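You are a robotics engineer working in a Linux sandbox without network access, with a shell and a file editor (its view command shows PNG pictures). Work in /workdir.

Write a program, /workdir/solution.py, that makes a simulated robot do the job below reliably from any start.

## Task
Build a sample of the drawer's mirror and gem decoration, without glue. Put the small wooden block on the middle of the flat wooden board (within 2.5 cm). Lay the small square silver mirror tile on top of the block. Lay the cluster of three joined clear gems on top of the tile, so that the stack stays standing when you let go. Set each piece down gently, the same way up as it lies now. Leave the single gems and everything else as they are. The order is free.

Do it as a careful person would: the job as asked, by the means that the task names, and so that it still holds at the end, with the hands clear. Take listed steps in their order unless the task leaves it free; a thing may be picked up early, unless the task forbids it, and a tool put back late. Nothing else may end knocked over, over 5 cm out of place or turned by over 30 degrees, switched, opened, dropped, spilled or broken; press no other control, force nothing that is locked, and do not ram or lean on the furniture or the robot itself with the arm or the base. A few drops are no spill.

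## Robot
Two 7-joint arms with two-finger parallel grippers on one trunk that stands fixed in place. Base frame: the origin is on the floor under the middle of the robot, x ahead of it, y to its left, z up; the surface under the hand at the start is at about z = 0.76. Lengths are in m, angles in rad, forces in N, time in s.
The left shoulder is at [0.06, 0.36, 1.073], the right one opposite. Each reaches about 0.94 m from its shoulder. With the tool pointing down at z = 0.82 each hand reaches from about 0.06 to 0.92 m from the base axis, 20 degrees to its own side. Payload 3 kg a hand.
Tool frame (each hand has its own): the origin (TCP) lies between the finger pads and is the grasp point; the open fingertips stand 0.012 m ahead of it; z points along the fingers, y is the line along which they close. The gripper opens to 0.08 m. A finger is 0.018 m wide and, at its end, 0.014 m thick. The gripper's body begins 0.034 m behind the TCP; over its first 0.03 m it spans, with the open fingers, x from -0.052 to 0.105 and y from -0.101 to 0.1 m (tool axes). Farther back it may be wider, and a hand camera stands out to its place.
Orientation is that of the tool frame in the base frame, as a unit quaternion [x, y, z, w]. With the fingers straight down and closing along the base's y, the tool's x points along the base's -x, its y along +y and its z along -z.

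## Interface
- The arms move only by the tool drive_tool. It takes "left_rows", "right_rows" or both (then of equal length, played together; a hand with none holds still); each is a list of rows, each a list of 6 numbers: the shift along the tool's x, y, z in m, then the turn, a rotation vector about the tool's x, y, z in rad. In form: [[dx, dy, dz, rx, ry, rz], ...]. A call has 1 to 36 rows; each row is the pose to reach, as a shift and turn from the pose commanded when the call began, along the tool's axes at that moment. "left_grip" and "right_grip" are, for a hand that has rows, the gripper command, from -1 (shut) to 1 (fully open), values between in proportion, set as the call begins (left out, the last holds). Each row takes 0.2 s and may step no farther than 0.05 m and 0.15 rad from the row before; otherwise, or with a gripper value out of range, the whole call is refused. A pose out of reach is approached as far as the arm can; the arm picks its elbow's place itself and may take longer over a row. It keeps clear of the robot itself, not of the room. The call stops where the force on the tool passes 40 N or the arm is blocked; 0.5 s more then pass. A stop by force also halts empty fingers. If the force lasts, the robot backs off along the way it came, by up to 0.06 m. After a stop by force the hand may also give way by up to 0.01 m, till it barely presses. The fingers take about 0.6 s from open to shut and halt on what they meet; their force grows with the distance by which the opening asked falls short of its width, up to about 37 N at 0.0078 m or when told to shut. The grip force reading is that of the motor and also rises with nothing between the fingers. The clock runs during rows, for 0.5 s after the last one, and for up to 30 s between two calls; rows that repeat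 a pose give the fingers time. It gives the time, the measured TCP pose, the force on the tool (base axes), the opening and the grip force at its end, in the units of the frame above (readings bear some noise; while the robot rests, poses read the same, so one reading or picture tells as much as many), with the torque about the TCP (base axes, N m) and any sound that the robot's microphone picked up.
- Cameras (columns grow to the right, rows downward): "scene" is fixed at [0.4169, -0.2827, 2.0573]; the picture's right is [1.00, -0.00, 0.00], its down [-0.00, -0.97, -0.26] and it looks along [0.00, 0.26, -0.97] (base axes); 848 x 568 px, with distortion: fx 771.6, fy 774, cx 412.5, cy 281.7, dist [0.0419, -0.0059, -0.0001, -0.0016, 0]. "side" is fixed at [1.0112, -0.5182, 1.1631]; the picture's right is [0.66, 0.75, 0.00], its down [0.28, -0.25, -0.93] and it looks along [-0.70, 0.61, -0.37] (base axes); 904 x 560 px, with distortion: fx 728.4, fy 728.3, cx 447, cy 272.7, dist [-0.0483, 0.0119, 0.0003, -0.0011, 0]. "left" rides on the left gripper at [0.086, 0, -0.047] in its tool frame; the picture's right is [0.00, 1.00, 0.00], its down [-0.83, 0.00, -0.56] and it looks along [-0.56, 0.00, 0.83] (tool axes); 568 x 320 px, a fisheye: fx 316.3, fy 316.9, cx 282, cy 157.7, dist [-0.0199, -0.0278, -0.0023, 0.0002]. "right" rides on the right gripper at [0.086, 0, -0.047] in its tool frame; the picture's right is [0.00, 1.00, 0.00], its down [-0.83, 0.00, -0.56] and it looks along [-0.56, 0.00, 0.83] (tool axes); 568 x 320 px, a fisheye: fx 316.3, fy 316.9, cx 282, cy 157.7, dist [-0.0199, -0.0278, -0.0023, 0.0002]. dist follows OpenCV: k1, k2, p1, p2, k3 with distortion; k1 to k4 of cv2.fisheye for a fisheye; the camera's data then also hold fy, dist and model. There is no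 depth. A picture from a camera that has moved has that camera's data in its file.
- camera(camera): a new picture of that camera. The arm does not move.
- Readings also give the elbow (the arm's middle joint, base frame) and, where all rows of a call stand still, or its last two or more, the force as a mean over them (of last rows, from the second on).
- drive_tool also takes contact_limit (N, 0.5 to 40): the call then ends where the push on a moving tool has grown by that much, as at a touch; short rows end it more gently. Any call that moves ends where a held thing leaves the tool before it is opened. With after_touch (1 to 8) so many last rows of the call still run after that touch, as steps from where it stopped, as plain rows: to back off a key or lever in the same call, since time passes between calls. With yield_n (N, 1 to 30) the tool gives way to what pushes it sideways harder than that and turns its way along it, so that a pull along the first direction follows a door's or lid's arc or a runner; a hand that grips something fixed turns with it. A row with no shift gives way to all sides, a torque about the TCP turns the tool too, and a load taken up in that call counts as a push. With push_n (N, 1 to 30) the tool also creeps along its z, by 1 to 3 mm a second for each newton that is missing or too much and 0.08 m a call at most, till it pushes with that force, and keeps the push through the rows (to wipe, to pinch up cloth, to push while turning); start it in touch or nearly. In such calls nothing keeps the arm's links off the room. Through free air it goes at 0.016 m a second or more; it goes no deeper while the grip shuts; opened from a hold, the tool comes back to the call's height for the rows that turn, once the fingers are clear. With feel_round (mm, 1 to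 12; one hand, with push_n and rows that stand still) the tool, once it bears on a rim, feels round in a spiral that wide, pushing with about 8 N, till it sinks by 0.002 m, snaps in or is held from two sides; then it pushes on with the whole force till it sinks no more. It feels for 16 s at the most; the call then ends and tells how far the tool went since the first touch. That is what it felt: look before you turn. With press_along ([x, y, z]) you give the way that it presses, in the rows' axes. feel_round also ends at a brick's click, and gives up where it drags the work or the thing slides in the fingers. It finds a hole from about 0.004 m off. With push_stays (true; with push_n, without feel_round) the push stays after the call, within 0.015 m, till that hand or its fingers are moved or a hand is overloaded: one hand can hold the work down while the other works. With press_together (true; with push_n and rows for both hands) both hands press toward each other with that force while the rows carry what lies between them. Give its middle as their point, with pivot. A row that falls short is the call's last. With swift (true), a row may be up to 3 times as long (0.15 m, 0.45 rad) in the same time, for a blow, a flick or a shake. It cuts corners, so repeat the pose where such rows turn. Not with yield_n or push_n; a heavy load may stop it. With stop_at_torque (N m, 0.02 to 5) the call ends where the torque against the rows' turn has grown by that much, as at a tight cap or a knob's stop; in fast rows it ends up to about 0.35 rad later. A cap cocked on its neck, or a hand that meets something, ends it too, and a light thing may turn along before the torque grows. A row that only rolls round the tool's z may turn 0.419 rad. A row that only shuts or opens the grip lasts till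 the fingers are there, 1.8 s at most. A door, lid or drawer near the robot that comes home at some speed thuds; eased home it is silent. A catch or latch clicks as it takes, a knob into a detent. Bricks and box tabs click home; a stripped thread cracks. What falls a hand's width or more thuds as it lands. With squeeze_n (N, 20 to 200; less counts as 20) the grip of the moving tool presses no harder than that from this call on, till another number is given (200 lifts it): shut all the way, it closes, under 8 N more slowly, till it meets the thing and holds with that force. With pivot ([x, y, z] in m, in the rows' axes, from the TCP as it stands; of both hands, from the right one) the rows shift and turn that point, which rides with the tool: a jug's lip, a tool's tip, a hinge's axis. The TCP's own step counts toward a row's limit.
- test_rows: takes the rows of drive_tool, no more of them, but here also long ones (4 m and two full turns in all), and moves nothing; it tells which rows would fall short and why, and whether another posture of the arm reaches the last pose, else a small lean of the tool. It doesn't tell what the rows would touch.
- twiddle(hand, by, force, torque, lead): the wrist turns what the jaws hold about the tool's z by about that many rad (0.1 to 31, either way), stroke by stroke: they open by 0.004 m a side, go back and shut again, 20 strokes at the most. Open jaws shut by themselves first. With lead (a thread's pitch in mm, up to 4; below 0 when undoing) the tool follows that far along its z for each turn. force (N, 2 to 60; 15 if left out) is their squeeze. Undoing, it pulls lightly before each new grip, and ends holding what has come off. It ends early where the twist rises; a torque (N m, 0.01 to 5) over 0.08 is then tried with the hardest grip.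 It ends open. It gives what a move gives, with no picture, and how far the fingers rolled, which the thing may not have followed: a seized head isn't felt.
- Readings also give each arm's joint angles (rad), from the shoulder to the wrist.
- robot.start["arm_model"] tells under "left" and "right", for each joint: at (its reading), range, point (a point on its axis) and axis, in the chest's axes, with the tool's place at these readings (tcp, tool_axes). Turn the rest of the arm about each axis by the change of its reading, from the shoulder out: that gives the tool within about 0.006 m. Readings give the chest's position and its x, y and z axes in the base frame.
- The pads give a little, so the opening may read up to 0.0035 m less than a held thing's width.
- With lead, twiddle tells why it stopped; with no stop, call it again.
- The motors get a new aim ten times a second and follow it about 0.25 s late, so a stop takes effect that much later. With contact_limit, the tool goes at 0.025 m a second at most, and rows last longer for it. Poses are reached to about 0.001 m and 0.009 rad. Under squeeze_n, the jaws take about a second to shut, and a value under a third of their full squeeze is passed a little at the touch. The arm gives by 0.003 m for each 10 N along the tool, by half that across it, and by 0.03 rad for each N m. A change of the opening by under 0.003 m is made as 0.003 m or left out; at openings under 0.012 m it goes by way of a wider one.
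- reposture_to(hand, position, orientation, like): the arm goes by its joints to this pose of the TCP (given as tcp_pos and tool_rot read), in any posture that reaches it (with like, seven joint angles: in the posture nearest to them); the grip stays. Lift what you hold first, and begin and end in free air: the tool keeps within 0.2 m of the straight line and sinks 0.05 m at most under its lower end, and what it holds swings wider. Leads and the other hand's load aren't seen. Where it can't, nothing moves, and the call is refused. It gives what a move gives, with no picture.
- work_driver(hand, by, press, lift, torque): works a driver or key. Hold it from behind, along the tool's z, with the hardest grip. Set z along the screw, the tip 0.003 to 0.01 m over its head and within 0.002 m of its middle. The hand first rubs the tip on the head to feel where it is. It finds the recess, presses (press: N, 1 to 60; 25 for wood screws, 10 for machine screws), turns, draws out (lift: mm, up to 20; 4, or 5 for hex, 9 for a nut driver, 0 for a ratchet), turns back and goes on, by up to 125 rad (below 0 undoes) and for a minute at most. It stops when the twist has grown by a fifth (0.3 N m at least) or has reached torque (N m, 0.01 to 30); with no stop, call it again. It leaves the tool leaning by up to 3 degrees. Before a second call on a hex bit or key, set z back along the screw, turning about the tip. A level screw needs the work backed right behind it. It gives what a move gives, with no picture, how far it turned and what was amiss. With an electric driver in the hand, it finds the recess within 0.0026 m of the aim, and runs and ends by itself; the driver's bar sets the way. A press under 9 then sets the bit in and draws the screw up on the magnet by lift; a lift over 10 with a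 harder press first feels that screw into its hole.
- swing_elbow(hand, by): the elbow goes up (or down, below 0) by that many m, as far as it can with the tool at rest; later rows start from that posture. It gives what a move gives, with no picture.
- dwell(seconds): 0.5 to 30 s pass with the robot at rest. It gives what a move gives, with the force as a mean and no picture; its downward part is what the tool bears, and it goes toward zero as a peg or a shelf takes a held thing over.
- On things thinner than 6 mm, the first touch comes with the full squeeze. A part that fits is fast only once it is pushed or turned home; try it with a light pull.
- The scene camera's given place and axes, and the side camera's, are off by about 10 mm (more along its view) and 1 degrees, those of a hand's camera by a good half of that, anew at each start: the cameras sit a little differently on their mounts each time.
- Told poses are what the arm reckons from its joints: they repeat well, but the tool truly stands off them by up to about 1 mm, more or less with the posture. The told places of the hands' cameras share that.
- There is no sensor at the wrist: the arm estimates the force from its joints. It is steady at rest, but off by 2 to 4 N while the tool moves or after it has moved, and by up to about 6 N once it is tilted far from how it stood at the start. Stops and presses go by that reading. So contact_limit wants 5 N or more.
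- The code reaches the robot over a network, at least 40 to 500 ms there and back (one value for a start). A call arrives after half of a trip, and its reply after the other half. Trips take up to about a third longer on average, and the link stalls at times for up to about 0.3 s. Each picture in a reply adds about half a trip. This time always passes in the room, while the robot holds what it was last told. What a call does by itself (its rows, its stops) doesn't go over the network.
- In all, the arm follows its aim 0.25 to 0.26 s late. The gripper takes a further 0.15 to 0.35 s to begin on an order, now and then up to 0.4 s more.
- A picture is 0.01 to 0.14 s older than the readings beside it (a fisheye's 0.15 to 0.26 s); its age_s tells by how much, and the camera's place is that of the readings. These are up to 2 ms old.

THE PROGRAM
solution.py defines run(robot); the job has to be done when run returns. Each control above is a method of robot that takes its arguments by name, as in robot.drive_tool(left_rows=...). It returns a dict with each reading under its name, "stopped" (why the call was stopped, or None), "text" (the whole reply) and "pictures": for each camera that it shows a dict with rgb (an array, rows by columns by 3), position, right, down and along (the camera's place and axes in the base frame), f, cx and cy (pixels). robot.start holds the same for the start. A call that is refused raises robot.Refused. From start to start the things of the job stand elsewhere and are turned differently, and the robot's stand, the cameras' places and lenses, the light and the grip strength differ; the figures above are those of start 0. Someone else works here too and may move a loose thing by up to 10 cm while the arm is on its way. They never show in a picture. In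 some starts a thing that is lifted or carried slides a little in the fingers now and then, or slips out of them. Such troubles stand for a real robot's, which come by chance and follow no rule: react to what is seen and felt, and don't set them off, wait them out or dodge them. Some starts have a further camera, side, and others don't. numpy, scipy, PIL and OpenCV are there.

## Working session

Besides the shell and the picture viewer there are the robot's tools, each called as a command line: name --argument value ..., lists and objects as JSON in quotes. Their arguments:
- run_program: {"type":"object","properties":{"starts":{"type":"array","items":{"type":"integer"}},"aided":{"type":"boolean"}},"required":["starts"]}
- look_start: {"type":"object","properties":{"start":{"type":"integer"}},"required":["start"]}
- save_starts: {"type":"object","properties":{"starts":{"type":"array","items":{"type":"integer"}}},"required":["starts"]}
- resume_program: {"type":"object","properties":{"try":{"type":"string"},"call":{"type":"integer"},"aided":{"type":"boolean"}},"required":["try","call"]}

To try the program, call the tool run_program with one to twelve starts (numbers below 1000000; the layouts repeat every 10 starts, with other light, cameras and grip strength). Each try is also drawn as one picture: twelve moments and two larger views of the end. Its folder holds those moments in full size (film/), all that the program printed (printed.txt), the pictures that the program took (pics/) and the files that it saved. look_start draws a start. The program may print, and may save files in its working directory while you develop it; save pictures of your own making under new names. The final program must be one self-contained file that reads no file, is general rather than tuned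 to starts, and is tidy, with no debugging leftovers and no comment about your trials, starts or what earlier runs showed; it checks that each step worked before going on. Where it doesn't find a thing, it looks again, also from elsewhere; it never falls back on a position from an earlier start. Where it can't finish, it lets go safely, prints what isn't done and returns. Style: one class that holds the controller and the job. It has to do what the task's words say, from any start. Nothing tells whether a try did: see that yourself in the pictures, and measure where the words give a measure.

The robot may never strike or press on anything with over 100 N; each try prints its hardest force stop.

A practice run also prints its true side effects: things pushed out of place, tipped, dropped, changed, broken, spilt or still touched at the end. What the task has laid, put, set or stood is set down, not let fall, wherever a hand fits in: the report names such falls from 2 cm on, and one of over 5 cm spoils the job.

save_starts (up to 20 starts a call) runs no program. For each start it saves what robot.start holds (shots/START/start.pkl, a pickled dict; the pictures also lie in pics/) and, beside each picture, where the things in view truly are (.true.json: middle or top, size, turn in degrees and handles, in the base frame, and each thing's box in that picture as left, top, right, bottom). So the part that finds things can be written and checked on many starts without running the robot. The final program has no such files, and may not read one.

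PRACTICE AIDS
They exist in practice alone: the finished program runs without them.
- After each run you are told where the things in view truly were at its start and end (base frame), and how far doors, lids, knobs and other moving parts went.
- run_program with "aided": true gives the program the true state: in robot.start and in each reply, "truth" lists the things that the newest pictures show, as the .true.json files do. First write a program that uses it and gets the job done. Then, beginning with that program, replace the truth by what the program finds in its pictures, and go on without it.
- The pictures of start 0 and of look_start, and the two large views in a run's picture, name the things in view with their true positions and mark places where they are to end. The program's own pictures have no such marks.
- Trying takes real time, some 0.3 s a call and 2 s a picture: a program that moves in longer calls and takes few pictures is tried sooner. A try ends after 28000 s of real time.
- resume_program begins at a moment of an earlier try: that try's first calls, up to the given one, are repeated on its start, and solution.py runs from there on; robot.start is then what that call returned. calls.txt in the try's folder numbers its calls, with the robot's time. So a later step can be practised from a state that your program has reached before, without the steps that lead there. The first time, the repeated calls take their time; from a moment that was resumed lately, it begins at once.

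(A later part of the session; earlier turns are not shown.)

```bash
                   (0.034 + margin, -0.03), (-margin, -0.03))
        for side in (-1, 1):
            corners = [(x, side * (self.reading("width") / 2 + y), z)
                       for x in (-0.008 - margin, 0.008 + margin) for y, z in profile]
            pixels = self.project(view, self.position + tool.apply(corners))
            cv2.fillConvexPoly(view.free, cv2.convexHull(np.round(pixels).astype(np.int32)), 0)

    @staticmethod
    def remount(view, mount):
        """Correct the camera's told pose by a turn and a shift in its own axes."""
        axes = np.array([view.lens[name] for name in ("right", "down", "along")])
        view.axes = Rotation.from_rotvec(mount[:3]).as_matrix() @ axes
        view.origin = np.array(view.lens["position"]) + mount[3:] @ axes

    @staticmethod
    def project(view, points):
        x, y, z = np.moveaxis(((points - view.origin) @ view.axes.T).astype(np.float32), -1, 0)
        lens = view.lens
        k = [float(value) for value in lens["dist"]]
        if lens["model"] == "fisheye":
            radius = np.maximum(np.hypot(x, y), 1e-9)
            angle = np.minimum(np.arctan2(radius, z), 1.3)
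            s = angle * angle
            gain = angle * (1 + s * (k[0] + s * (k[1] + s * (k[2] + s * k[3])))) / radius
        else:
            z = np.maximum(z, 1e-3)
            s = np.minimum((x * x + y * y) / (z * z), 1)
            gain = (1 + s * (k[0] + s * k[1])) / z
        return np.stack([lens["cx"] + lens["f"] * gain * x, lens["cy"] + lens["fy"] * gain * y], -1)

    @staticmethod
    def sample(image, pixels):
        flat = pixels.reshape(-1, 2).astype(np.float32)
        padded = np.pad(flat, ((0, -len(flat) % 512), (0, 0))).reshape(-1, 512, 2)
        values = cv2.remap(image, padded, None, cv2.INTER_LINEAR).reshape(-1, *image.shape[2:])
        return values[:len(flat)].reshape(*pixels.shape[:-1], *image.shape[2:])

    @staticmethod
    def slopes(view, blur):
        """Colour steps along the picture's columns and rows, at this blur in pixels."""
        blur = 2 ** (np.round(2 * np.log2(max(blur, 0.7))) / 2)
        if blur not in view.slopes:
            soft = cv2.GaussianBlur(view.colour, (0, 0), blur) * np.float32(1.25 * np.hypot(blur, 1))
            view.slopes[blur] = [cv2.Sobel(soft, -1, *way, ksize=1) for way in ((1, 0), (0, 1))]
        return view.slopes[blur]

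    def mean_at(self, view, image, points):
        """Mean of the image over the visible ones of each set of points."""
        pixels = self.project(view, points)
        seen = self.sample(view.free, pixels) > 0.99
        return (self.sample(image, pixels) * seen).sum(-1) / np.maximum(seen.sum(-1), 1)

    def top_view(self, view, centre, reach, cell, z):
        """The picture laid flat at height z: places, their colour, and which are visible."""
        counts = np.round(np.broadcast_to(reach, 2) / cell).astype(int)
        x, y = np.meshgrid(*[c + cell * np.arange(-n, n + 1) for c, n in zip(centre, counts)])
        places = np.dstack([x, y, np.full_like(x, z)])
        pixels = self.project(view, places)
        seen = (self.sample(view.free, pixels) > 0.99).astype(np.float32)
        return places[..., :2], self.sample(view.colour, pixels), seen

    @staticmethod
    def woodiness(colour, least=0.1):
        warm = np.clip((colour[..., 1] - least) / (0.35 - least / 3), 0, 1)
        return warm * np.clip((colour[..., 0] + 1.15) / 0.4, 0, 1)

    @staticmethod
    def mean_over(values, seen, shape):
        kernel = shape.astype(np.float32) / shape.sum()
        total, share = (cv2.filter2D(image, -1, kernel, borderType=cv2.BORDER_CONSTANT)
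                        for image in (values * seen, seen))
        return total / np.maximum(share, 0.5)

    @staticmethod
    def peaks(score, places, count, apart):
        """Indices of the highest scores that lie apart from each other."""
        score, found = score.copy(), []
        for _ in range(count):
            found.append(np.unravel_index(score.argmax(), score.shape))
            score[np.linalg.norm(places - places[found[-1]], axis=-1) < apart] = -np.inf
        return found

    # ---------------------------------------------------------------- seeing the board

    def board_guesses(self, view, centre, reach, count):
        """Poses at which a board-sized patch of wood stands out from its surroundings."""
        cell = 0.004
        places, colour, seen = self.top_view(view, centre, np.add(reach, 0.13), cell, BOARD_TOP)
        wood = self.woodiness(colour)
        window = np.dstack(np.meshgrid(*[cell * np.arange(-34, 35)] * 2))
        yaws, scores = np.radians(np.arange(0, 180, 5)), []
        for yaw in yaws:
            out = (abs(self.turned(window, -yaw)) - BOARD_HALF).max(-1)
            scores.append(self.mean_over(wood, seen, out < 0)
                          - self.mean_over(wood, seen, (out > 0) & (out < 0.02)))
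        best, turn = np.max(scores, 0), np.argmax(scores, 0)
        best[(abs(places - centre) > reach).any(-1)] = -1
        return [np.r_[places[i], yaws[turn[i]]] for i in self.peaks(best, places, count, 0.12)]

    def board_rim(self, view, pose, slack):
        """Rays to where the wood ends near the board's rim, their sides, and the sides in view."""
        counts = (20, 36, 20, 36)
        normals, half = self.heading(pose[2] + np.arange(4) * np.pi / 2), np.tile(BOARD_HALF, 2)
        side = np.repeat(np.arange(4), counts)
        along = np.concatenate([np.linspace(-0.92, 0.92, n) for n in counts]) * half[side - 1]
        rim = pose[:2] + normals[side] * half[side, None] + normals[side - 1] * along[:, None]
        steps = np.arange(-slack - 0.003, slack + 0.003, 0.0002)
        xy = rim[:, None] + steps[:, None] * normals[side, None]
        points = np.dstack([xy, np.full(xy.shape[:2], BOARD_TOP)])
        pixels = self.project(view, points)
        yellow = self.sample(cv2.GaussianBlur(view.yellow, (0, 0), 0.8), pixels)
        yellow = cv2.GaussianBlur(yellow, (13, 1), 2)
        seen = self.sample(cv2.erode(view.free, np.ones((7, 7))), pixels)[:, 4:-4] > 0.99
        drop = (yellow[:, :-8] - yellow[:, 8:]) * seen
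        at = drop.argmax(1)
        good = (drop.max(1) > 12) & (at > 5) & (at < drop.shape[1] - 6)
        rays = (points[np.arange(len(at)), at + 4][good] - view.origin) @ view.axes.T
        return rays, side[good], side[seen.all(1)]

    def rim_misfit(self, view, pose, rim):
        rays, side = rim[0] @ view.axes, rim[1]
        xy = view.origin[:2] + rays[:, :2] * (BOARD_TOP - view.origin[2]) / rays[:, 2:]
        return ((xy - pose[:2]) * self.heading(pose[2] + side * np.pi / 2)).sum(1) - BOARD_HALF[side % 2]

    def fit_board(self, view, pose):
        """The pose that best fits the rim near this one, and the rim points on each side."""
        for slack in (0.012, 0.004):
            rim, guess = self.board_rim(view, pose, slack), pose
            pose = least_squares(
                lambda p: np.r_[self.rim_misfit(view, p, rim) / 0.001, (p - guess) * [50, 50, 5]],
                guess, loss="soft_l1", x_scale=[0.01, 0.01, 0.1]).x
        on_rim = abs(self.rim_misfit(view, pose, rim)) < 0.003
        return pose, np.bincount(rim[1][on_rim], minlength=4)

    def spot_board(self, view, centre):
        """The board's pose if at least three of its sides show near centre."""
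        pose, support = self.fit_board(view, self.board_guesses(view, centre, 0.16, 1)[0])
        return pose if np.sort(support)[1] >= 6 and support.sum() >= 45 else None

    def board_moved(self, view):
        """Check the board against its known pose, and follow it if it has left that."""
        _, found, in_view = self.board_rim(view, self.board, 0.004)
        found, in_view = np.bincount(found, minlength=4), np.bincount(in_view, minlength=4)
        if (found >= 0.4 * in_view - 2).all():
            return False
        guesses = (self.board, self.board_guesses(view, self.board[:2], 0.12, 1)[0])
        pose, support = max((self.fit_board(view, guess) for guess in guesses),
                            key=lambda fit: fit[1].sum())
        if support.sum() < found.sum() + 6:
            return False
        self.set_board(pose)
        return True

    def set_board(self, pose):
        if self.board is not None:
            self.shift_stack(pose[:2] - self.board[:2])
        self.board = pose

    def calibrate(self, board):
        """Find how the hand's camera truly sits from several views of the board."""
        views, rims = [], []
        for yaw, z, back in ((0.0, 0.95, 0.03), (-1.0, 0.93, 0.02), (1.0, 0.93, 0.02), (0.0, 0.86, 0.0)):
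            view = self.look_from(board[:2] - back * self.heading(yaw), z, yaw)
            pose = self.spot_board(view, board[:2])
            if pose is None:
                continue
            pose[2] = board[2] + self.wrap(pose[2] - board[2], np.pi)
            board = pose
            views.append(view)
            rims.append(self.board_rim(view, pose, 0.008))
        if len(views) < 3:
            return False

        def misfits(unknowns):
            for view in views:
                self.remount(view, unknowns[:6])
            return [self.rim_misfit(view, unknowns[6:], rim) for view, rim in zip(views, rims)]

        unknowns = np.r_[np.zeros(6), board]
        for _ in range(3):
            unknowns = least_squares(
                lambda u: np.r_[np.concatenate(misfits(u)) / 0.0005, u[:3] / 0.01, u[3:6] / 0.007],
                unknowns, loss="soft_l1", x_scale=0.01).x
            errors = misfits(unknowns)
            rims = [self.board_rim(view, unknowns[6:], 0.002) for view in views]
        if any(len(error) < 30 or np.median(abs(error)) > 0.0007 for error in errors):
            return False
        self.mounts[self.hand] = unknowns[:6]
        self.set_board(unknowns[6:])
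        return True

    # ---------------------------------------------------------------- seeing the pieces

    def square_score(self, slopes, half, cell):
        """How well the four edges of a square show around each place of a top view."""
        window = np.dstack(np.meshgrid(*[cell * np.arange(-10, 11)] * 2))
        size, best = slopes[0].shape[1::-1], 0
        for yaw in np.radians(np.arange(0, 90, 10)):
            weakness = 0
            for angle in (yaw, yaw + np.pi / 2):
                cos, sin = self.heading(angle).astype(np.float32)
                u, v = np.moveaxis(self.turned(window, -angle), 2, 0)
                line = (np.exp(-2 * (u / cell) ** 2) * (abs(v) < 0.009)).astype(np.float32)
                line /= line.sum()
                across = cv2.filter2D(slopes[0] * cos + slopes[1] * sin, -1, line)
                along = cv2.filter2D(np.linalg.norm(slopes[1] * cos - slopes[0] * sin, axis=2), -1, line)
                edge = cv2.dilate(np.linalg.norm(across, axis=2) - 0.7 * along, np.ones((2, 2)))
                edge = np.log1p(np.clip(edge, 0, 0.2) / 0.01)
                for reach in (-half / cell, half / cell):
                    shift = np.array([[1, 0, reach * cos], [0, 1, reach * sin]])
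                    weakness = weakness + 1 / (0.2 + cv2.warpAffine(edge, shift, size))
            best = np.maximum(best, 1.25 / weakness)
        return best

    def candidates(self, view, piece, centre, reach, count):
        """Points of the picture that look most like the top of the piece."""
        cell = 0.0015 if view.camera == "scene" else 0.001
        z = TABLE + 0.004 + HEIGHT[piece]
        places, colour, seen = self.top_view(view, centre, np.add(reach, 0.04), cell, z)
        seen = cv2.erode(seen, np.ones((5, 5)))
        soft = cv2.GaussianBlur(colour, (0, 0), 0.8)
        slopes = [cv2.Sobel(soft, -1, *way, ksize=1) * seen[..., None] for way in ((1, 0), (0, 1))]
        wood, grain = self.woodiness(colour), np.clip(np.hypot(*slopes)[..., 0] / 0.12, 0, 1)
        radius = np.hypot(*np.meshgrid(*[np.arange(-0.039, 0.0391, cell)] * 2))

        def ring(values, inner, outer):
            return self.mean_over(values, seen, (radius >= inner) & (radius < outer))

        if piece == "block":
            score = ring(wood, 0, 0.009) - 0.5 * ring(wood, 0.027, 0.037) - 0.5
            score += 0.7 * self.square_score(slopes, 0.011, cell) - 0.5 * ring(grain, 0.027, 0.037)
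        elif piece == "tile":
            busy = np.maximum(grain, colour[..., 0] < -0.9)
            score = self.square_score(slopes, 0.011, cell)
            score -= 0.5 * (ring(wood, 0, 0.009) + ring(busy, 0.02, 0.032))
        else:
            score = ring(grain * (1 - 0.7 * wood), 0, 0.018) - ring(grain, 0.026, 0.038)
        score[(abs(places - centre) > reach).any(-1) | (seen < 1)] = -1
        return [np.r_[places[i], z] for i in self.peaks(score, places, count, 0.025)]

    def match(self, view, piece, poses, blur):
        """For each pose, how well the picture shows the piece there, from about 0 to 1."""
        edges = self.placed(self.outlines[piece], poses)
        sight = view.origin - edges[:, :, 0]
        facing = ((edges[:, :, 2:] - poses[:, None, None, :3]) * sight[:, :, None]).sum(-1).max(-1)
        ends = self.project(view, edges[:, :, :2])
        run = ends[:, :, 1] - ends[:, :, 0]
        length = np.linalg.norm(run, axis=-1) + 1e-6
        count = 2 if piece == "cluster" else 4
        shares = (np.arange(count, dtype=np.float32) + 0.5) / count
        pixels = ends[:, :, :1] + run[:, :, None] * shares[:, None]
        scale = view.lens["f"] / np.linalg.norm(view.origin - poses[0, :3])
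        dx, dy = (self.sample(slope, pixels).mean(2) for slope in self.slopes(view, blur * scale))
        step = np.linalg.norm(dx * run[..., 1:] - dy * run[..., :1], axis=-1) / length
        strength = np.log1p(np.minimum(step, 0.5) / 0.03) / np.log1p(0.5 / 0.03)
        strength[self.sample(view.free, pixels).min(2) < 0.99] = 0.3
        weight = (facing > 0.05 * np.linalg.norm(sight, axis=-1)) * np.minimum(length / (0.008 * scale), 1)
        score = (strength * weight).sum(1) / np.maximum(weight.sum(1), 1e-6)
        if piece == "cluster":
            facets = np.r_[self.gem_rings(0.008, 0.002, 1.75), self.gem_rings(0.004, 0.004, 1.75)]
            grain = cv2.GaussianBlur(view.grain, (0, 0), max(0.5, blur * scale))
            inside, around = (self.mean_at(view, grain, self.placed(points.reshape(-1, 3), poses))
                              for points in (facets, self.gem_rings(0.0135, 0.001, 1.75)))
            return (score + inside - around) / 2
        face = self.outlines[piece][:, 1] * [0.6, 0.6, 0] + [0, 0, HEIGHT[piece]]
        if piece == "block":
            return score - 0.5 * self.mean_at(view, 1 - self.woodiness(view.colour), self.placed(face, poses))
        return score - 0.5 * self.mean_at(view, self.woodiness(view.colour, 0.3), self.placed(face, poses))

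    def fit(self, view, piece, guess, reach):
        """Score and pose of the best match within reach of the guess, at the guess's height."""
        def around(centre, count, step, turns):
            shifts = step * np.arange(-count, count + 1)
            return centre + np.stack(np.meshgrid(shifts, shifts, [0], turns), -1).reshape(-1, 4)

        poses = around(guess, round(reach / 0.0015), 0.0015, np.arange(0, SYMMETRY[piece], 0.131))
        scores = self.match(view, piece, poses, 0.001)
        fits = []
        for i in self.peaks(scores, poses * [1, 1, 0, 0.01], 3, 0.0028):
            pose = poses[i]
            for step, blur in ((0.0006, 0.0005), (0.0002, 0.0003)):
                near = around(pose, 2, step, np.arange(-2, 3) * step / 0.014)
                near_scores = self.match(view, piece, near, blur)
                pose = near[near_scores.argmax()]
            fits.append((near_scores.max(), pose))
        return max(fits, key=lambda fit: fit[0])

    def resting_poses(self, view, piece, top):
        """The ways the piece can rest so that its top shows where this point does."""
        poses = []
        for level in {TABLE, BOARD_TOP, GOAL_LEVEL[piece]}:
            share = (level + HEIGHT[piece] - view.origin[2]) / (top[2] - view.origin[2])
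            xy = (view.origin + share * (top - view.origin))[:2]
            if level == TABLE:
                possible = self.outside_board(xy) > -0.004
            elif level == BOARD_TOP:
                possible = self.outside_board(xy) < 0.004
            else:
                possible = np.linalg.norm(xy - self.stack_middle()) < 0.015
            if possible:
                poses.append(np.r_[xy, level, 0])
        return poses

    def spot(self, view, piece, centre, reach):
        """Poses at which the picture may show the piece, the likeliest first."""
        fits = [self.fit(view, piece, guess, 0.006)
                for top in self.candidates(view, piece, centre, reach, 3)
                for guess in self.resting_poses(view, piece, top)]
        fits.sort(key=lambda fit: -fit[0])
        return [pose for score, pose in fits if score > GOOD_MATCH - 0.08][:3]

    def confirm(self, piece, guess, outlooks):
        """Look at the guessed piece from each (shift, height, yaw) till two looks agree."""
        seen = []
        for shift, z, yaw in outlooks:
            view = self.look_from(guess[:2] + shift, z, yaw)
            score, pose = self.fit(view, piece, guess, 0.009)
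            if score > GOOD_MATCH:
                if any(np.linalg.norm(pose[:2] - other[:2]) < 0.004 for other in seen):
                    self.where[piece] = pose
                    return view
                seen.append(pose)
            elif not seen and z >= SAFE_Z:
                break
        return None

    # ---------------------------------------------------------------- searching

    def sweep(self):
        """Places from which the hand cameras together see the whole work area."""
        places = [np.array([x, y]) for x in (0.46, 0.62, 0.30, 0.76) for y in (0.13, 0.40)]
        for side in (SIDE[self.hand], -SIDE[self.hand]):
            yield from (xy * [1, side] for xy in places)

    def survey(self):
        self.park()
        self.scene = self.look("scene")

    def find_board(self):
        """Find the board, and calibrate the working hand's camera on it if that is still to do."""
        def lookouts():
            if self.board is not None:
                yield from [self.board[:2]] * 2
                self.survey()
            yield from (pose[:2] for pose in self.board_guesses(self.scene, WORK_CENTRE, WORK_REACH, 3))
            yield from self.sweep()

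        for xy in lookouts():
            self.choose_hand(xy)
            try:
                pose = self.spot_board(self.look_from(xy - [0.03, 0], SAFE_Z), xy)
                if pose is not None and self.hand in self.mounts:
                    return self.set_board(pose)
                if pose is not None and self.calibrate(pose):
                    return None
            except RuntimeError as trouble:
                print(f"Looking for the board: {trouble}.")
        raise LookupError("the board was not found")

    def lookouts(self, piece):
        """Places and hand yaws from which to look for a piece, the most promising first."""
        if piece in self.where:
            last = self.where[piece][:2]
            yield from ((last, yaw) for yaw in (0.0, 1.2, -1.2))
            self.survey()
        for top in self.candidates(self.scene, piece, WORK_CENTRE, WORK_REACH, 4):
            yield top[:2], 0.0
        for yaw in (0.0, 0.8):
            yield from ((xy, yaw) for xy in self.sweep())

    def find(self, piece):
        """Search till the piece is seen from close by; returns that view."""
        for xy, yaw in self.lookouts(piece):
            self.choose_hand(xy, self.board[:2])
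            if self.hand not in self.mounts:
                self.find_board()
            try:
                view = self.look_from(xy - 0.03 * self.heading(yaw), SAFE_Z, yaw)
                for guess in self.spot(view, piece, xy + 0.025 * self.heading(yaw), 0.16):
                    aside = 0.05 if self.position[1] > guess[1] else -0.05
                    close = self.confirm(piece, guess, (
                        ([0, -aside], SAFE_Z, yaw), (0, guess[2] + 0.14, yaw), (0, guess[2] + 0.10, yaw)))
                    if close is not None:
                        return close
            except RuntimeError as trouble:
                print(f"Looking for the {piece}: {trouble}.")
        raise LookupError(f"the {piece} was not found")

    # ---------------------------------------------------------------- picking up

    def grasp_option(self, piece, pose, yaw, shift):
        """A grasp at this hand yaw, shifted along the finger width, with the room that it has."""
        across = self.turned(self.rim_points(piece, pose)[:, :2] - pose[:2], -yaw)[:, 1]
        middle, half = (across.max() + across.min()) / 2, np.ptp(across) / 2
        xy = pose[:2] + self.turned([shift, middle], yaw)
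        finger = np.dstack(np.meshgrid(np.linspace(-0.009, 0.009, 10), half + np.linspace(0, 0.021, 12)))
        swept = xy + self.turned(np.r_[finger, -finger], yaw)
        level = pose[2] + GRASP_HEIGHT[piece]
        return SimpleNamespace(
            xy=xy, yaw=yaw, shift=shift, opening=2 * half + 0.010, offset=-np.array([shift, middle]),
            swept=swept, room=self.clearance(swept, level, piece))

    def plan_grasp(self, view, piece, pose):
        """The best square grasp; failing that, one that only serves to move the piece into the open."""
        def cost(grasp):
            landing = grasp.swept[np.tile(np.arange(12) > 1, 2)].reshape(-1, 2)
            clutter = self.mean_at(view, (view.grain > 0.5).astype(np.float32),
                                   np.c_[landing, np.full(len(landing), pose[2])])
            blocked = sum(np.linalg.norm(xy - pose[:2]) < 0.01 and abs(self.wrap(yaw - grasp.yaw, np.pi)) < 0.3
                          for xy, yaw in self.blocked_grasps)
            return (abs(grasp.yaw) + 8 * clutter + 3 * blocked + 200 * abs(grasp.shift)
                    - 500 * min(grasp.room, 0.004))

        spacing = np.pi / 3 if piece == "cluster" else np.pi / 2
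        yaws = self.wrap(pose[3] + np.pi / 2, spacing) + spacing * np.arange(-2, 3)
        options = [self.grasp_option(piece, pose, yaw, 0.0) for yaw in yaws if abs(yaw) < 1.7]
        options = [grasp for grasp in options if grasp.room > 0.0015]
        leaning = piece != "block" and self.clearance(self.rim_points(piece, pose)[:, :2], pose[2], piece) < -0.001
        square = bool(options) and not leaning
        if not square:
            options = [self.grasp_option(piece, pose, yaw, shift)
                       for yaw in np.radians(np.arange(-90, 91, 5)) for shift in np.linspace(-0.012, 0.012, 13)]
        grasp = min(options, key=cost)
        grasp.square = square
        return grasp

    def pick(self, view, piece):
        """Take the piece that this view shows; tells whether it sits square in the fingers."""
        pose = self.where[piece]
        grasp = self.plan_grasp(view, piece, pose)
        self.blocked_grasps.append((pose[:2], grasp.yaw))
        standing = [other[2] + HEIGHT[name] for name, other in self.where.items()
                    if np.linalg.norm(other[:2] - pose[:2]) < 0.08]
        self.travel(grasp.xy, max(pose[2] + 0.04, max(standing) + FINGERTIP + 0.005), grasp.yaw)
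        score, closer = self.fit(self.look(), piece, pose, 0.006)
        if score < GOOD_MATCH - 0.1:
            self.blocked_grasps.pop()
            raise RuntimeError(f"the {piece} is no longer where it was")
        if grasp.square and score > GOOD_MATCH:
            pose = self.where[piece] = closer
            spacing = np.pi / 3 if piece == "cluster" else np.pi / 2
            yaw = grasp.yaw + self.wrap(pose[3] + np.pi / 2 - grasp.yaw, spacing)
            grasp = self.grasp_option(piece, pose, yaw, 0.0)
            grasp.square = True
        self.set_opening(grasp.opening)
        self.move(np.r_[grasp.xy, self.position[2]], grasp.yaw)

        z = pose[2] + GRASP_HEIGHT[piece] + FINGERTIP
        if piece == "block" or pose[2] > BOARD_TOP:
            self.move(np.r_[grasp.xy, z + 0.0003], step=0.002, contact_limit=7)
        else:
            touch = self.feel_down(z)
            if touch is None or touch > z + 0.0016:
                raise RuntimeError(f"the fingers did not come down beside the {piece}")
        self.blocked_grasps.pop()

        self.set_opening(WIDTH[piece] - 0.0022)
        if self.gripping() and self.reading("gripper_force") < 8:
            self.set_opening(self.asked_opening - 0.003)
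        if not self.gripping():
            raise RuntimeError(f"the fingers missed the {piece}")
        self.held = SimpleNamespace(
            piece=piece, offset=grasp.offset, yaw=pose[3] - grasp.yaw,
            depth=FINGERTIP + GRASP_HEIGHT[piece])
        return grasp.square and self.reading("width") < WIDTH[piece] + 0.002

    # ---------------------------------------------------------------- carrying and setting down

    def held_pose(self):
        held = self.held
        return np.r_[self.position[:2] + self.turned(held.offset, self.yaw),
                     self.position[2] - held.depth, held.yaw + self.yaw]

    def move_piece(self, xy, level, yaw=None):
        """Carry the held piece so that its middle comes to xy and its underside to level."""
        held = self.held
        offset = self.turned(held.offset, self.yaw if yaw is None else yaw)
        try:
            self.move(np.r_[xy - offset, level + held.depth], yaw, step=0.02, settle=0)
        finally:
            self.check_hold()

    def check_hold(self):
        piece = self.held.piece
        self.where[piece] = self.held_pose()
        if not self.gripping():
            self.held = None
            raise RuntimeError(f"the {piece} slipped out of the fingers")

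    def measure_slide(self, view):
        """See how far the piece has slid in the fingers (the block down, the others along them)."""
        held = self.held
        if held.piece == "block":
            slides, way = np.arange(-0.003, 0.0141, 0.0005), np.array([0, 0, -1, 0])
        else:
            slides, way = np.arange(-0.012, 0.0121, 0.0004), np.r_[self.heading(self.yaw), 0, 0]
        scores = self.match(view, held.piece, self.held_pose() + slides[:, None] * way, 0.0005)
        slide = slides[(scores - 5 * abs(slides)).argmax()]
        if held.piece == "block":
            held.depth += max(slide, 0)
        else:
            held.offset = held.offset + [slide, 0]

    def carry_block(self):
        """Take the block to the board's middle, with a look before and after the board's rim."""
        self.move_piece(self.held_pose()[:2], CARRY_LEVEL)
        for _ in range(8):
            path = np.linspace(self.held_pose()[:2], self.board[:2], 200)
            gaps = self.outside_board(path)
            marks = [mark for mark in (0.025, -0.015) if gaps[0] > mark + 0.008]
            self.move_piece(path[np.argmax(gaps < marks[0])] if marks else path[-1], CARRY_LEVEL, 0.0)
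            view = self.look()
            self.board_moved(view)
            self.measure_slide(view)
            if np.linalg.norm(self.held_pose()[:2] - self.board[:2]) < 0.005:
                return
            if self.held.depth > FINGERTIP + GRASP_HEIGHT["block"] + 0.0055:
                raise RuntimeError("the block slid down in the fingers")
        raise RuntimeError("the middle of the board was not reached")

    def carry_to_stack(self):
        """Take the held piece to just above the stack, with a look at both from beside it."""
        piece, below = self.held.piece, PIECES[self.built - 1]
        above = GOAL_LEVEL[piece] + 0.005
        aside = self.held_pose()[1] - self.stack_middle()[1]
        level = CARRY_LEVEL if abs(aside) > 0.055 else above
        self.move_piece(self.held_pose()[:2], level)
        self.move_piece(self.stack_middle() + [0.04, np.copysign(0.06, aside)], level, 0.0)
        view = self.look()
        self.measure_slide(view)
        moved = self.board_moved(view)
        score, pose = self.fit(view, below, self.where[below], 0.008)
        if score > GOOD_MATCH:
            self.shift_stack(pose[:2] - self.where[below][:2])
        elif moved or not self.failures[below]:
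            self.failures[below] += 1
            self.set_aside()
            raise RuntimeError(f"the {below} was not seen in its place")
        if abs(self.held.offset[0]) > 0.007:
            self.set_aside()
            raise RuntimeError(f"the {piece} slid too far in the fingers")
        if level < above:
            self.move_piece(self.held_pose()[:2], above)
        self.move_piece(self.stack_middle(), above)

    def set_down(self, level, leeway):
        """Lower the held piece till it rests, within leeway of level, and let go of it."""
        piece, expected = self.held.piece, level + self.held.depth
        touch = self.feel_down(expected)
        self.check_hold()
        if touch is None or abs(touch - expected) > leeway:
            return False
        self.where[piece][2] = level
        self.held = None
        self.withdraw()
        return True

    def withdraw(self):
        """Open a little and rise clear of whatever is between the fingers."""
        if self.asked_opening < FULL_OPENING:
            self.set_opening(max(self.reading("width"), self.asked_opening) + 0.008)
        self.drive(self.position + [0, 0, 0.035], step=0.007, settle=0)

    def set_aside(self):
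        """Lay the held piece on the nearer free end of the board."""
        here = self.held_pose()
        ends = self.board[:2] + np.outer([-0.065, 0.065], self.heading(self.board[2]))
        end = min(ends, key=lambda xy: np.linalg.norm(xy - here[:2])
                  - min(self.clearance(xy, BOARD_TOP, self.held.piece), 0.04) * 10)
        path = np.linspace(here[:2], end, 20)
        level = CARRY_LEVEL
        if self.built and np.linalg.norm(path - self.stack_middle(), axis=1).min() < 0.055:
            level = GOAL_LEVEL[PIECES[self.built]] + 0.005
        self.move_piece(here[:2], level)
        self.move_piece(end, level)
        if not self.set_down(BOARD_TOP, 0.012):
            raise RuntimeError("the end of the board was not felt")

    def let_go(self):
        """After a failed step: set down what is still held and lift the hand clear."""
        if self.held is not None and self.gripping():
            level = BOARD_TOP if self.outside_board(self.held_pose()[:2]) < 0 else TABLE
            if self.feel_down(level + self.held.depth) is None:
                self.feel_down(TABLE + self.held.depth)
            self.where[self.held.piece] = self.held_pose()
        self.held = None
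        if self.position[2] < TABLE + 0.08:
            self.withdraw()

    # ---------------------------------------------------------------- the job

    def in_place(self, piece):
        pose = self.where[piece]
        return (abs(pose[2] - GOAL_LEVEL[piece]) < 0.001
                and np.linalg.norm(pose[:2] - self.stack_middle()) < TOLERANCE[piece])

    def see_on_stack(self, piece):
        """A close view that confirms the piece at its height on the stack, or None."""
        guess = np.r_[self.where[piece][:2], GOAL_LEVEL[piece], 0]
        z = guess[2]
        return self.confirm(piece, guess, (
            (0, z + 0.06, 0.0), (0, z + 0.13, 0.0), (0, z + 0.13, 0.7), (0, z + 0.07, 0.7)))

    def take_stock(self):
        """After a failed step: find the board again and see how much of the stack still stands."""
        self.find_board()
        piece = PIECES[self.built]
        if piece in self.where and np.linalg.norm(self.where[piece][:2] - self.stack_middle()) < 0.02:
            if self.see_on_stack(piece) is not None:
                return
        while self.built and self.see_on_stack(PIECES[self.built - 1]) is None:
            self.built -= 1

    def lay(self, piece):
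        """One attempt at getting the next piece into its place and seeing it there."""
        view = self.find(piece)
        if not self.in_place(piece):
            if not self.pick(view, piece):
                return self.set_aside()
            if piece == "block":
                self.carry_block()
            else:
                self.carry_to_stack()
            if not self.set_down(GOAL_LEVEL[piece], 0.008 if piece == "block" else 0.0025):
                self.set_aside()
                raise RuntimeError(f"the {piece} met no support at the right height")
            view = self.see_on_stack(piece)
            if view is None:
                raise RuntimeError(f"the {piece} is not where it was set down")
        if self.board_moved(view):
            raise RuntimeError("the board has moved")
        if self.in_place(piece):
            self.built += 1
        return None

    def build(self):
        self.hand = "right"
        self.park()
        self.hand = "left"
        self.survey()
        self.find_board()
        in_doubt = False
        for _ in range(MAX_ROUNDS):
            try:
                if in_doubt:
                    self.take_stock()
                    in_doubt = False
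                self.lay(PIECES[self.built])
            except RuntimeError as trouble:
                print(f"Trying again: {trouble}.")
                self.let_go()
                in_doubt = True
            if self.built == len(PIECES):
                return

    def run(self):
        try:
            self.build()
        except (LookupError, RuntimeError, self.robot.Refused) as trouble:
            print(f"Giving up: {trouble}.")
        try:
            self.let_go()
            self.park()
        except (RuntimeError, self.robot.Refused) as trouble:
            print(f"The hand could not be parked: {trouble}.")
        if self.built == len(PIECES):
            print("Done: block, tile and cluster stand stacked on the middle of the board.")
        else:
            print(f"Not done: the {', '.join(PIECES[self.built:])} could not be put in place.")


def run(robot):
    SampleBuilder(robot).run()
E
cat > dev/tail.py <<'E'


# ======== development only ========
import pickle as _pickle, sys as _sys, time as _time, traceback as _tb
class _Rec:
    def __init__(s, robot):
        s.r = robot; s.start = robot.start; s.Refused = robot.Refused; s.log = [('start', {}, dict(robot.start))]; s.notes = []
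    def _call(s, name, k):
        f = _sys._getframe(2); chain = []
        while f and len(chain) < 9:
            if 'self' in f.f_locals and f.f_code.co_name not in ('send', 'drive', 'run', 'build', 'look_from'): chain.append(f.f_code.co_name)
            f = f.f_back
        o = getattr(s.r, name)(**k); s.log.append(('/'.join(chain[::-1]), k, dict(o))); return o
    def drive_tool(s, **k): return s._call('drive_tool', k)
    def camera(s, **k): return s._call('camera', k)
class _Dev(SampleBuilder):
    def note(s, *a): s.robot.notes.append((len(s.robot.log) - 1,) + a)
    def fit(s, view, piece, guess, reach, *a):
        r = super().fit(view, piece, guess, reach, *a); s.note('fit', _sys._getframe(1).f_code.co_name, piece, r[0], r[1].copy()); return r
    def measure_slide(s, view):
        super().measure_slide(view); s.note('held', '', s.held.piece, 0, s.held_pose())
    def calibrate(s, board):
        r = super().calibrate(board); s.note('cal', s.hand, r, s.mounts.get(s.hand), s.board); return r
    def board_moved(s, view):
        r = super().board_moved(view); s.note('board', '', r, 0, s.board.copy()); return r
#EXTRA
def run(robot):
    rec = _Rec(robot); t = _time.process_time()
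    try: _Dev(rec).run()
    except Exception: print(_tb.format_exc())
    finally:
        _pickle.dump((rec.log, rec.notes), open('rec.pkl', 'wb'))
        print('calls', len(rec.log), 'pics', sum('camera' in k for _, k, _ in rec.log), 'cpu %.0f' % (_time.process_time() - t))
E
cat > dev/build.sh <<'E'
#!/bin/bash
# usage: build.sh [extra.py]  -> dev build of solution.py
cd /workdir
if [ -n "$1" ]; then sed "/^#EXTRA/r $1" dev/tail.py > /tmp/tail.py; else cp dev/tail.py /tmp/tail.py; fi
cat dev/main.py /tmp/tail.py > solution.py; python -m py_compile solution.py && rm -rf __pycache__; wc -l dev/main.py
E
chmod +x dev/build.sh; dev/build.sh
cat > dev/rep.py <<'E'
"""rep.py RUN [-a] [i0 i1]: what the program saw against the truth."""
import sys,pickle,numpy as np
N={'wooden block':'block','mirror tile':'tile','gem cluster':'cluster','trial board':'board'}
H={'block':0.024,'tile':0.002,'cluster':0.006}; P={'block':90,'tile':90,'cluster':120}
def load(d):
    log,notes=pickle.load(open(d+'/rec.pkl','rb')); T=[]; cur={}
    for tag,k,o in log:
        t=o.get('truth') or []; t=t['things'] if isinstance(t,dict) else t
        now={N[x['name']]:x for x in t if x['name'] in N}; cur={**cur,**now}; T.append((cur,now))
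    return log,notes,T
def true_pose(n,x):
    c=np.array(x['centre']); a=np.radians(x['yaw'])
    if n=='cluster': c[:2]+=0.00295*np.array([-np.sin(a),np.cos(a)])
    return np.r_[c[:2],c[2]-H[n]/2,a-np.pi/2]
def err(n,pose,t):
    if n not in t: return None
    q=true_pose(n,t[n]); d=(pose-q)[:3]*1000
    return np.r_[d,(np.degrees(pose[3]-q[3])+P[n]/2)%P[n]-P[n]/2]
if __name__=='__main__':
    a=[x for x in sys.argv[2:] if x[0]!='-']; i0,i1=(int(a[0]),int(a[1])) if a else (0,9999)
    log,notes,T=load(sys.argv[1]); by={}; prev={}
    for n in notes: by.setdefault(n[0],[]).append(n[1:])
    for i,(tag,k,o) in enumerate(log):
        s=''
        h='left' if 'left_rows' in k else 'right' if 'right_rows' in k else None
        if h and ('-a' in sys.argv or o['stopped']): s+=f" {h[0]} t{o['time_s']} {o[h+'_tcp_pos']} w{o[h+'_width']} g{o[h+'_gripper_force']} F{o[h+'_ft_force'][2]}"+(' STOP '+o['stopped'].split(': ',1)[-1][:32] if o['stopped'] else '')
        for n in by.get(i,[]):
            if n[0] in('fit','held'):
                e=err(n[2],n[4],T[i][0]); s+=f" {n[0][0]}:{n[2][0]} {n[3]:.2f}"+(str(n[4].round(3)) if e is None else '(far)' if np.hypot(*e[:2])>20 else '(%.1f %.1f %.0f %.0f°)'%tuple(e))
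            elif n[0]=='cal': s+=f" cal {n[1]} {n[2]}"+(f" err {np.round((n[4][:2]-T[i][0]['board']['centre'][:2])*1000,1)}" if n[2] and 'board' in T[i][0] else '')
            elif n[0]=='board': s+=f" board MOVED {n[4].round(3)}" if n[2] else ''
            else: s+=' '+str(n)
        if '-t' in sys.argv:
            for n,x in T[i][1].items():
                key=(x['centre'],x['yaw'],x['tilt'])
                if prev.get(n)!=key: s+=f' |{n} {key}'
                prev[n]=key
        if s and i0<=i<=i1: print(i,tag.replace('lay/','').replace('/look','')+s)
E
cat > dev/pics.py <<'E'
"""pics.py RUN i j k ...: montage of the pictures taken in these calls"""
import sys,pickle,cv2; sys.path.insert(0,'/workdir/dev')
from mont import mont
log,_=pickle.load(open(sys.argv[1]+'/rec.pkl','rb')); ims=[]; ids=[]
for a in sys.argv[2:]: ids+=list(range(int(a.split('-')[0]),int(a.split('-')[-1])+1))
for i in ids:
    for c,p in log[i][2].get('pictures',{}).items():
        im=p['rgb'][...,::-1].copy()
        if im.shape[0]>320: im=cv2.resize(im,(478,320),interpolation=cv2.INTER_AREA)
        cv2.putText(im,f'{i} {log[i][0][-40:]}',(4,14),0,0.45,(0,0,255),1); ims.append(im)
mont(ims,min(3,len(ims)))
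E
```

```text
948 dev/main.py
```

run_program --starts '[2]' --aided true

```text
start 2: the program ran to its end; ended at 1671 s after 890 calls; force stops 0; side effects: none; picture: runs/007_start2/film.png
truly, at the start (base frame, m): wooden block middle [0.584, 0.368, 0.772], turned -97.0 degrees; trial board middle [0.673, 0.028, 0.764], turned 162.0 degrees; mirror tile middle [0.657, -0.335, 0.761], turned 90.0 degrees; gem cluster middle [0.748, 0.151, 0.763], turned 76.0 degrees; clear gem middle [0.878, 0.313, 0.767], turned -137.0 degrees; clear gem middle [0.886, 0.338, 0.767], turned 154.0 degrees; clear gem middle [0.899, 0.297, 0.767], turned -8.0 degrees; white dish middle [0.905, 0.325, 0.773], turned -90.0 degrees; clear gem middle [0.907, 0.321, 0.767], turned -133.0 degrees; clear gem middle [0.914, 0.343, 0.767], turned -67.0 degrees; black gem middle [0.882, 0.455, 0.767], turned 67.0 degrees; clear gem middle [0.935, 0.327, 0.767], turned -128.0 degrees; orange gem middle [0.88, 0.492, 0.767], turned 91.0 degrees; orange gem middle [0.909, 0.459, 0.767], turned -83.0 degrees; blue dish middle [0.905, 0.475, 0.773], turned -90.0 degrees; black gem middle [0.902, 0.481, 0.767], turned -136.0 degrees
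truly, at the end (base frame, m): wooden block middle [0.734, 0.008, 0.781], turned -90.0 degrees; trial board middle [0.673, 0.028, 0.764], turned 162.0 degrees; mirror tile middle [0.657, -0.335, 0.761], turned 90.0 degrees; gem cluster middle [0.748, 0.151, 0.763], turned 76.0 degrees
truly, parts that move: glue gun switch slides from 0 (shut) to 10 (open) mm: 0 at the start, 0 to 0 on the way, 0 at the end
Trying again: the block slid down in the fingers.
Trying again: the block slid down in the fingers.
Trying again: the end of the board was not felt.
Trying again: the end of the board was not felt.
Trying again: the end of the board was not felt.
Trying again: the end of the board was not felt.
Trying again: the end of the board was not felt.
Trying again: the end of the board was not felt.
Trying again: the end of the board was not felt.
Trying again: the end of the board was not felt.
Trying again: the end of the board was not felt.
Trying again: the end of the board was not felt.
Trying again: the end of the board was not felt.
Trying again: the end of the board was not felt.
Trying again: the end of the board was not felt.
Trying again: the end of the board was not felt.
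Trying again: the end of the board was not felt.
Trying again: the end of the board was not felt.
Trying again: the end of the board was not felt.
Trying again: the end of the board was not felt.
Trying again: the end of the board was not felt.
Trying again: the end of the board was not felt.
Trying again: the end of the board was not felt.
Trying again: the end of the board was not felt.
Trying again: the end of the board was not felt.
Trying again: the end of the board was not felt.
Trying again: the end of the board was not felt.
Trying again: the end of the board was not felt.
Trying again: the end of the board was not felt.
Trying again: the end of the board was not felt.
Not done: the block, tile, cluster could not be put in place.
calls 891 pics 185 cpu 63
```

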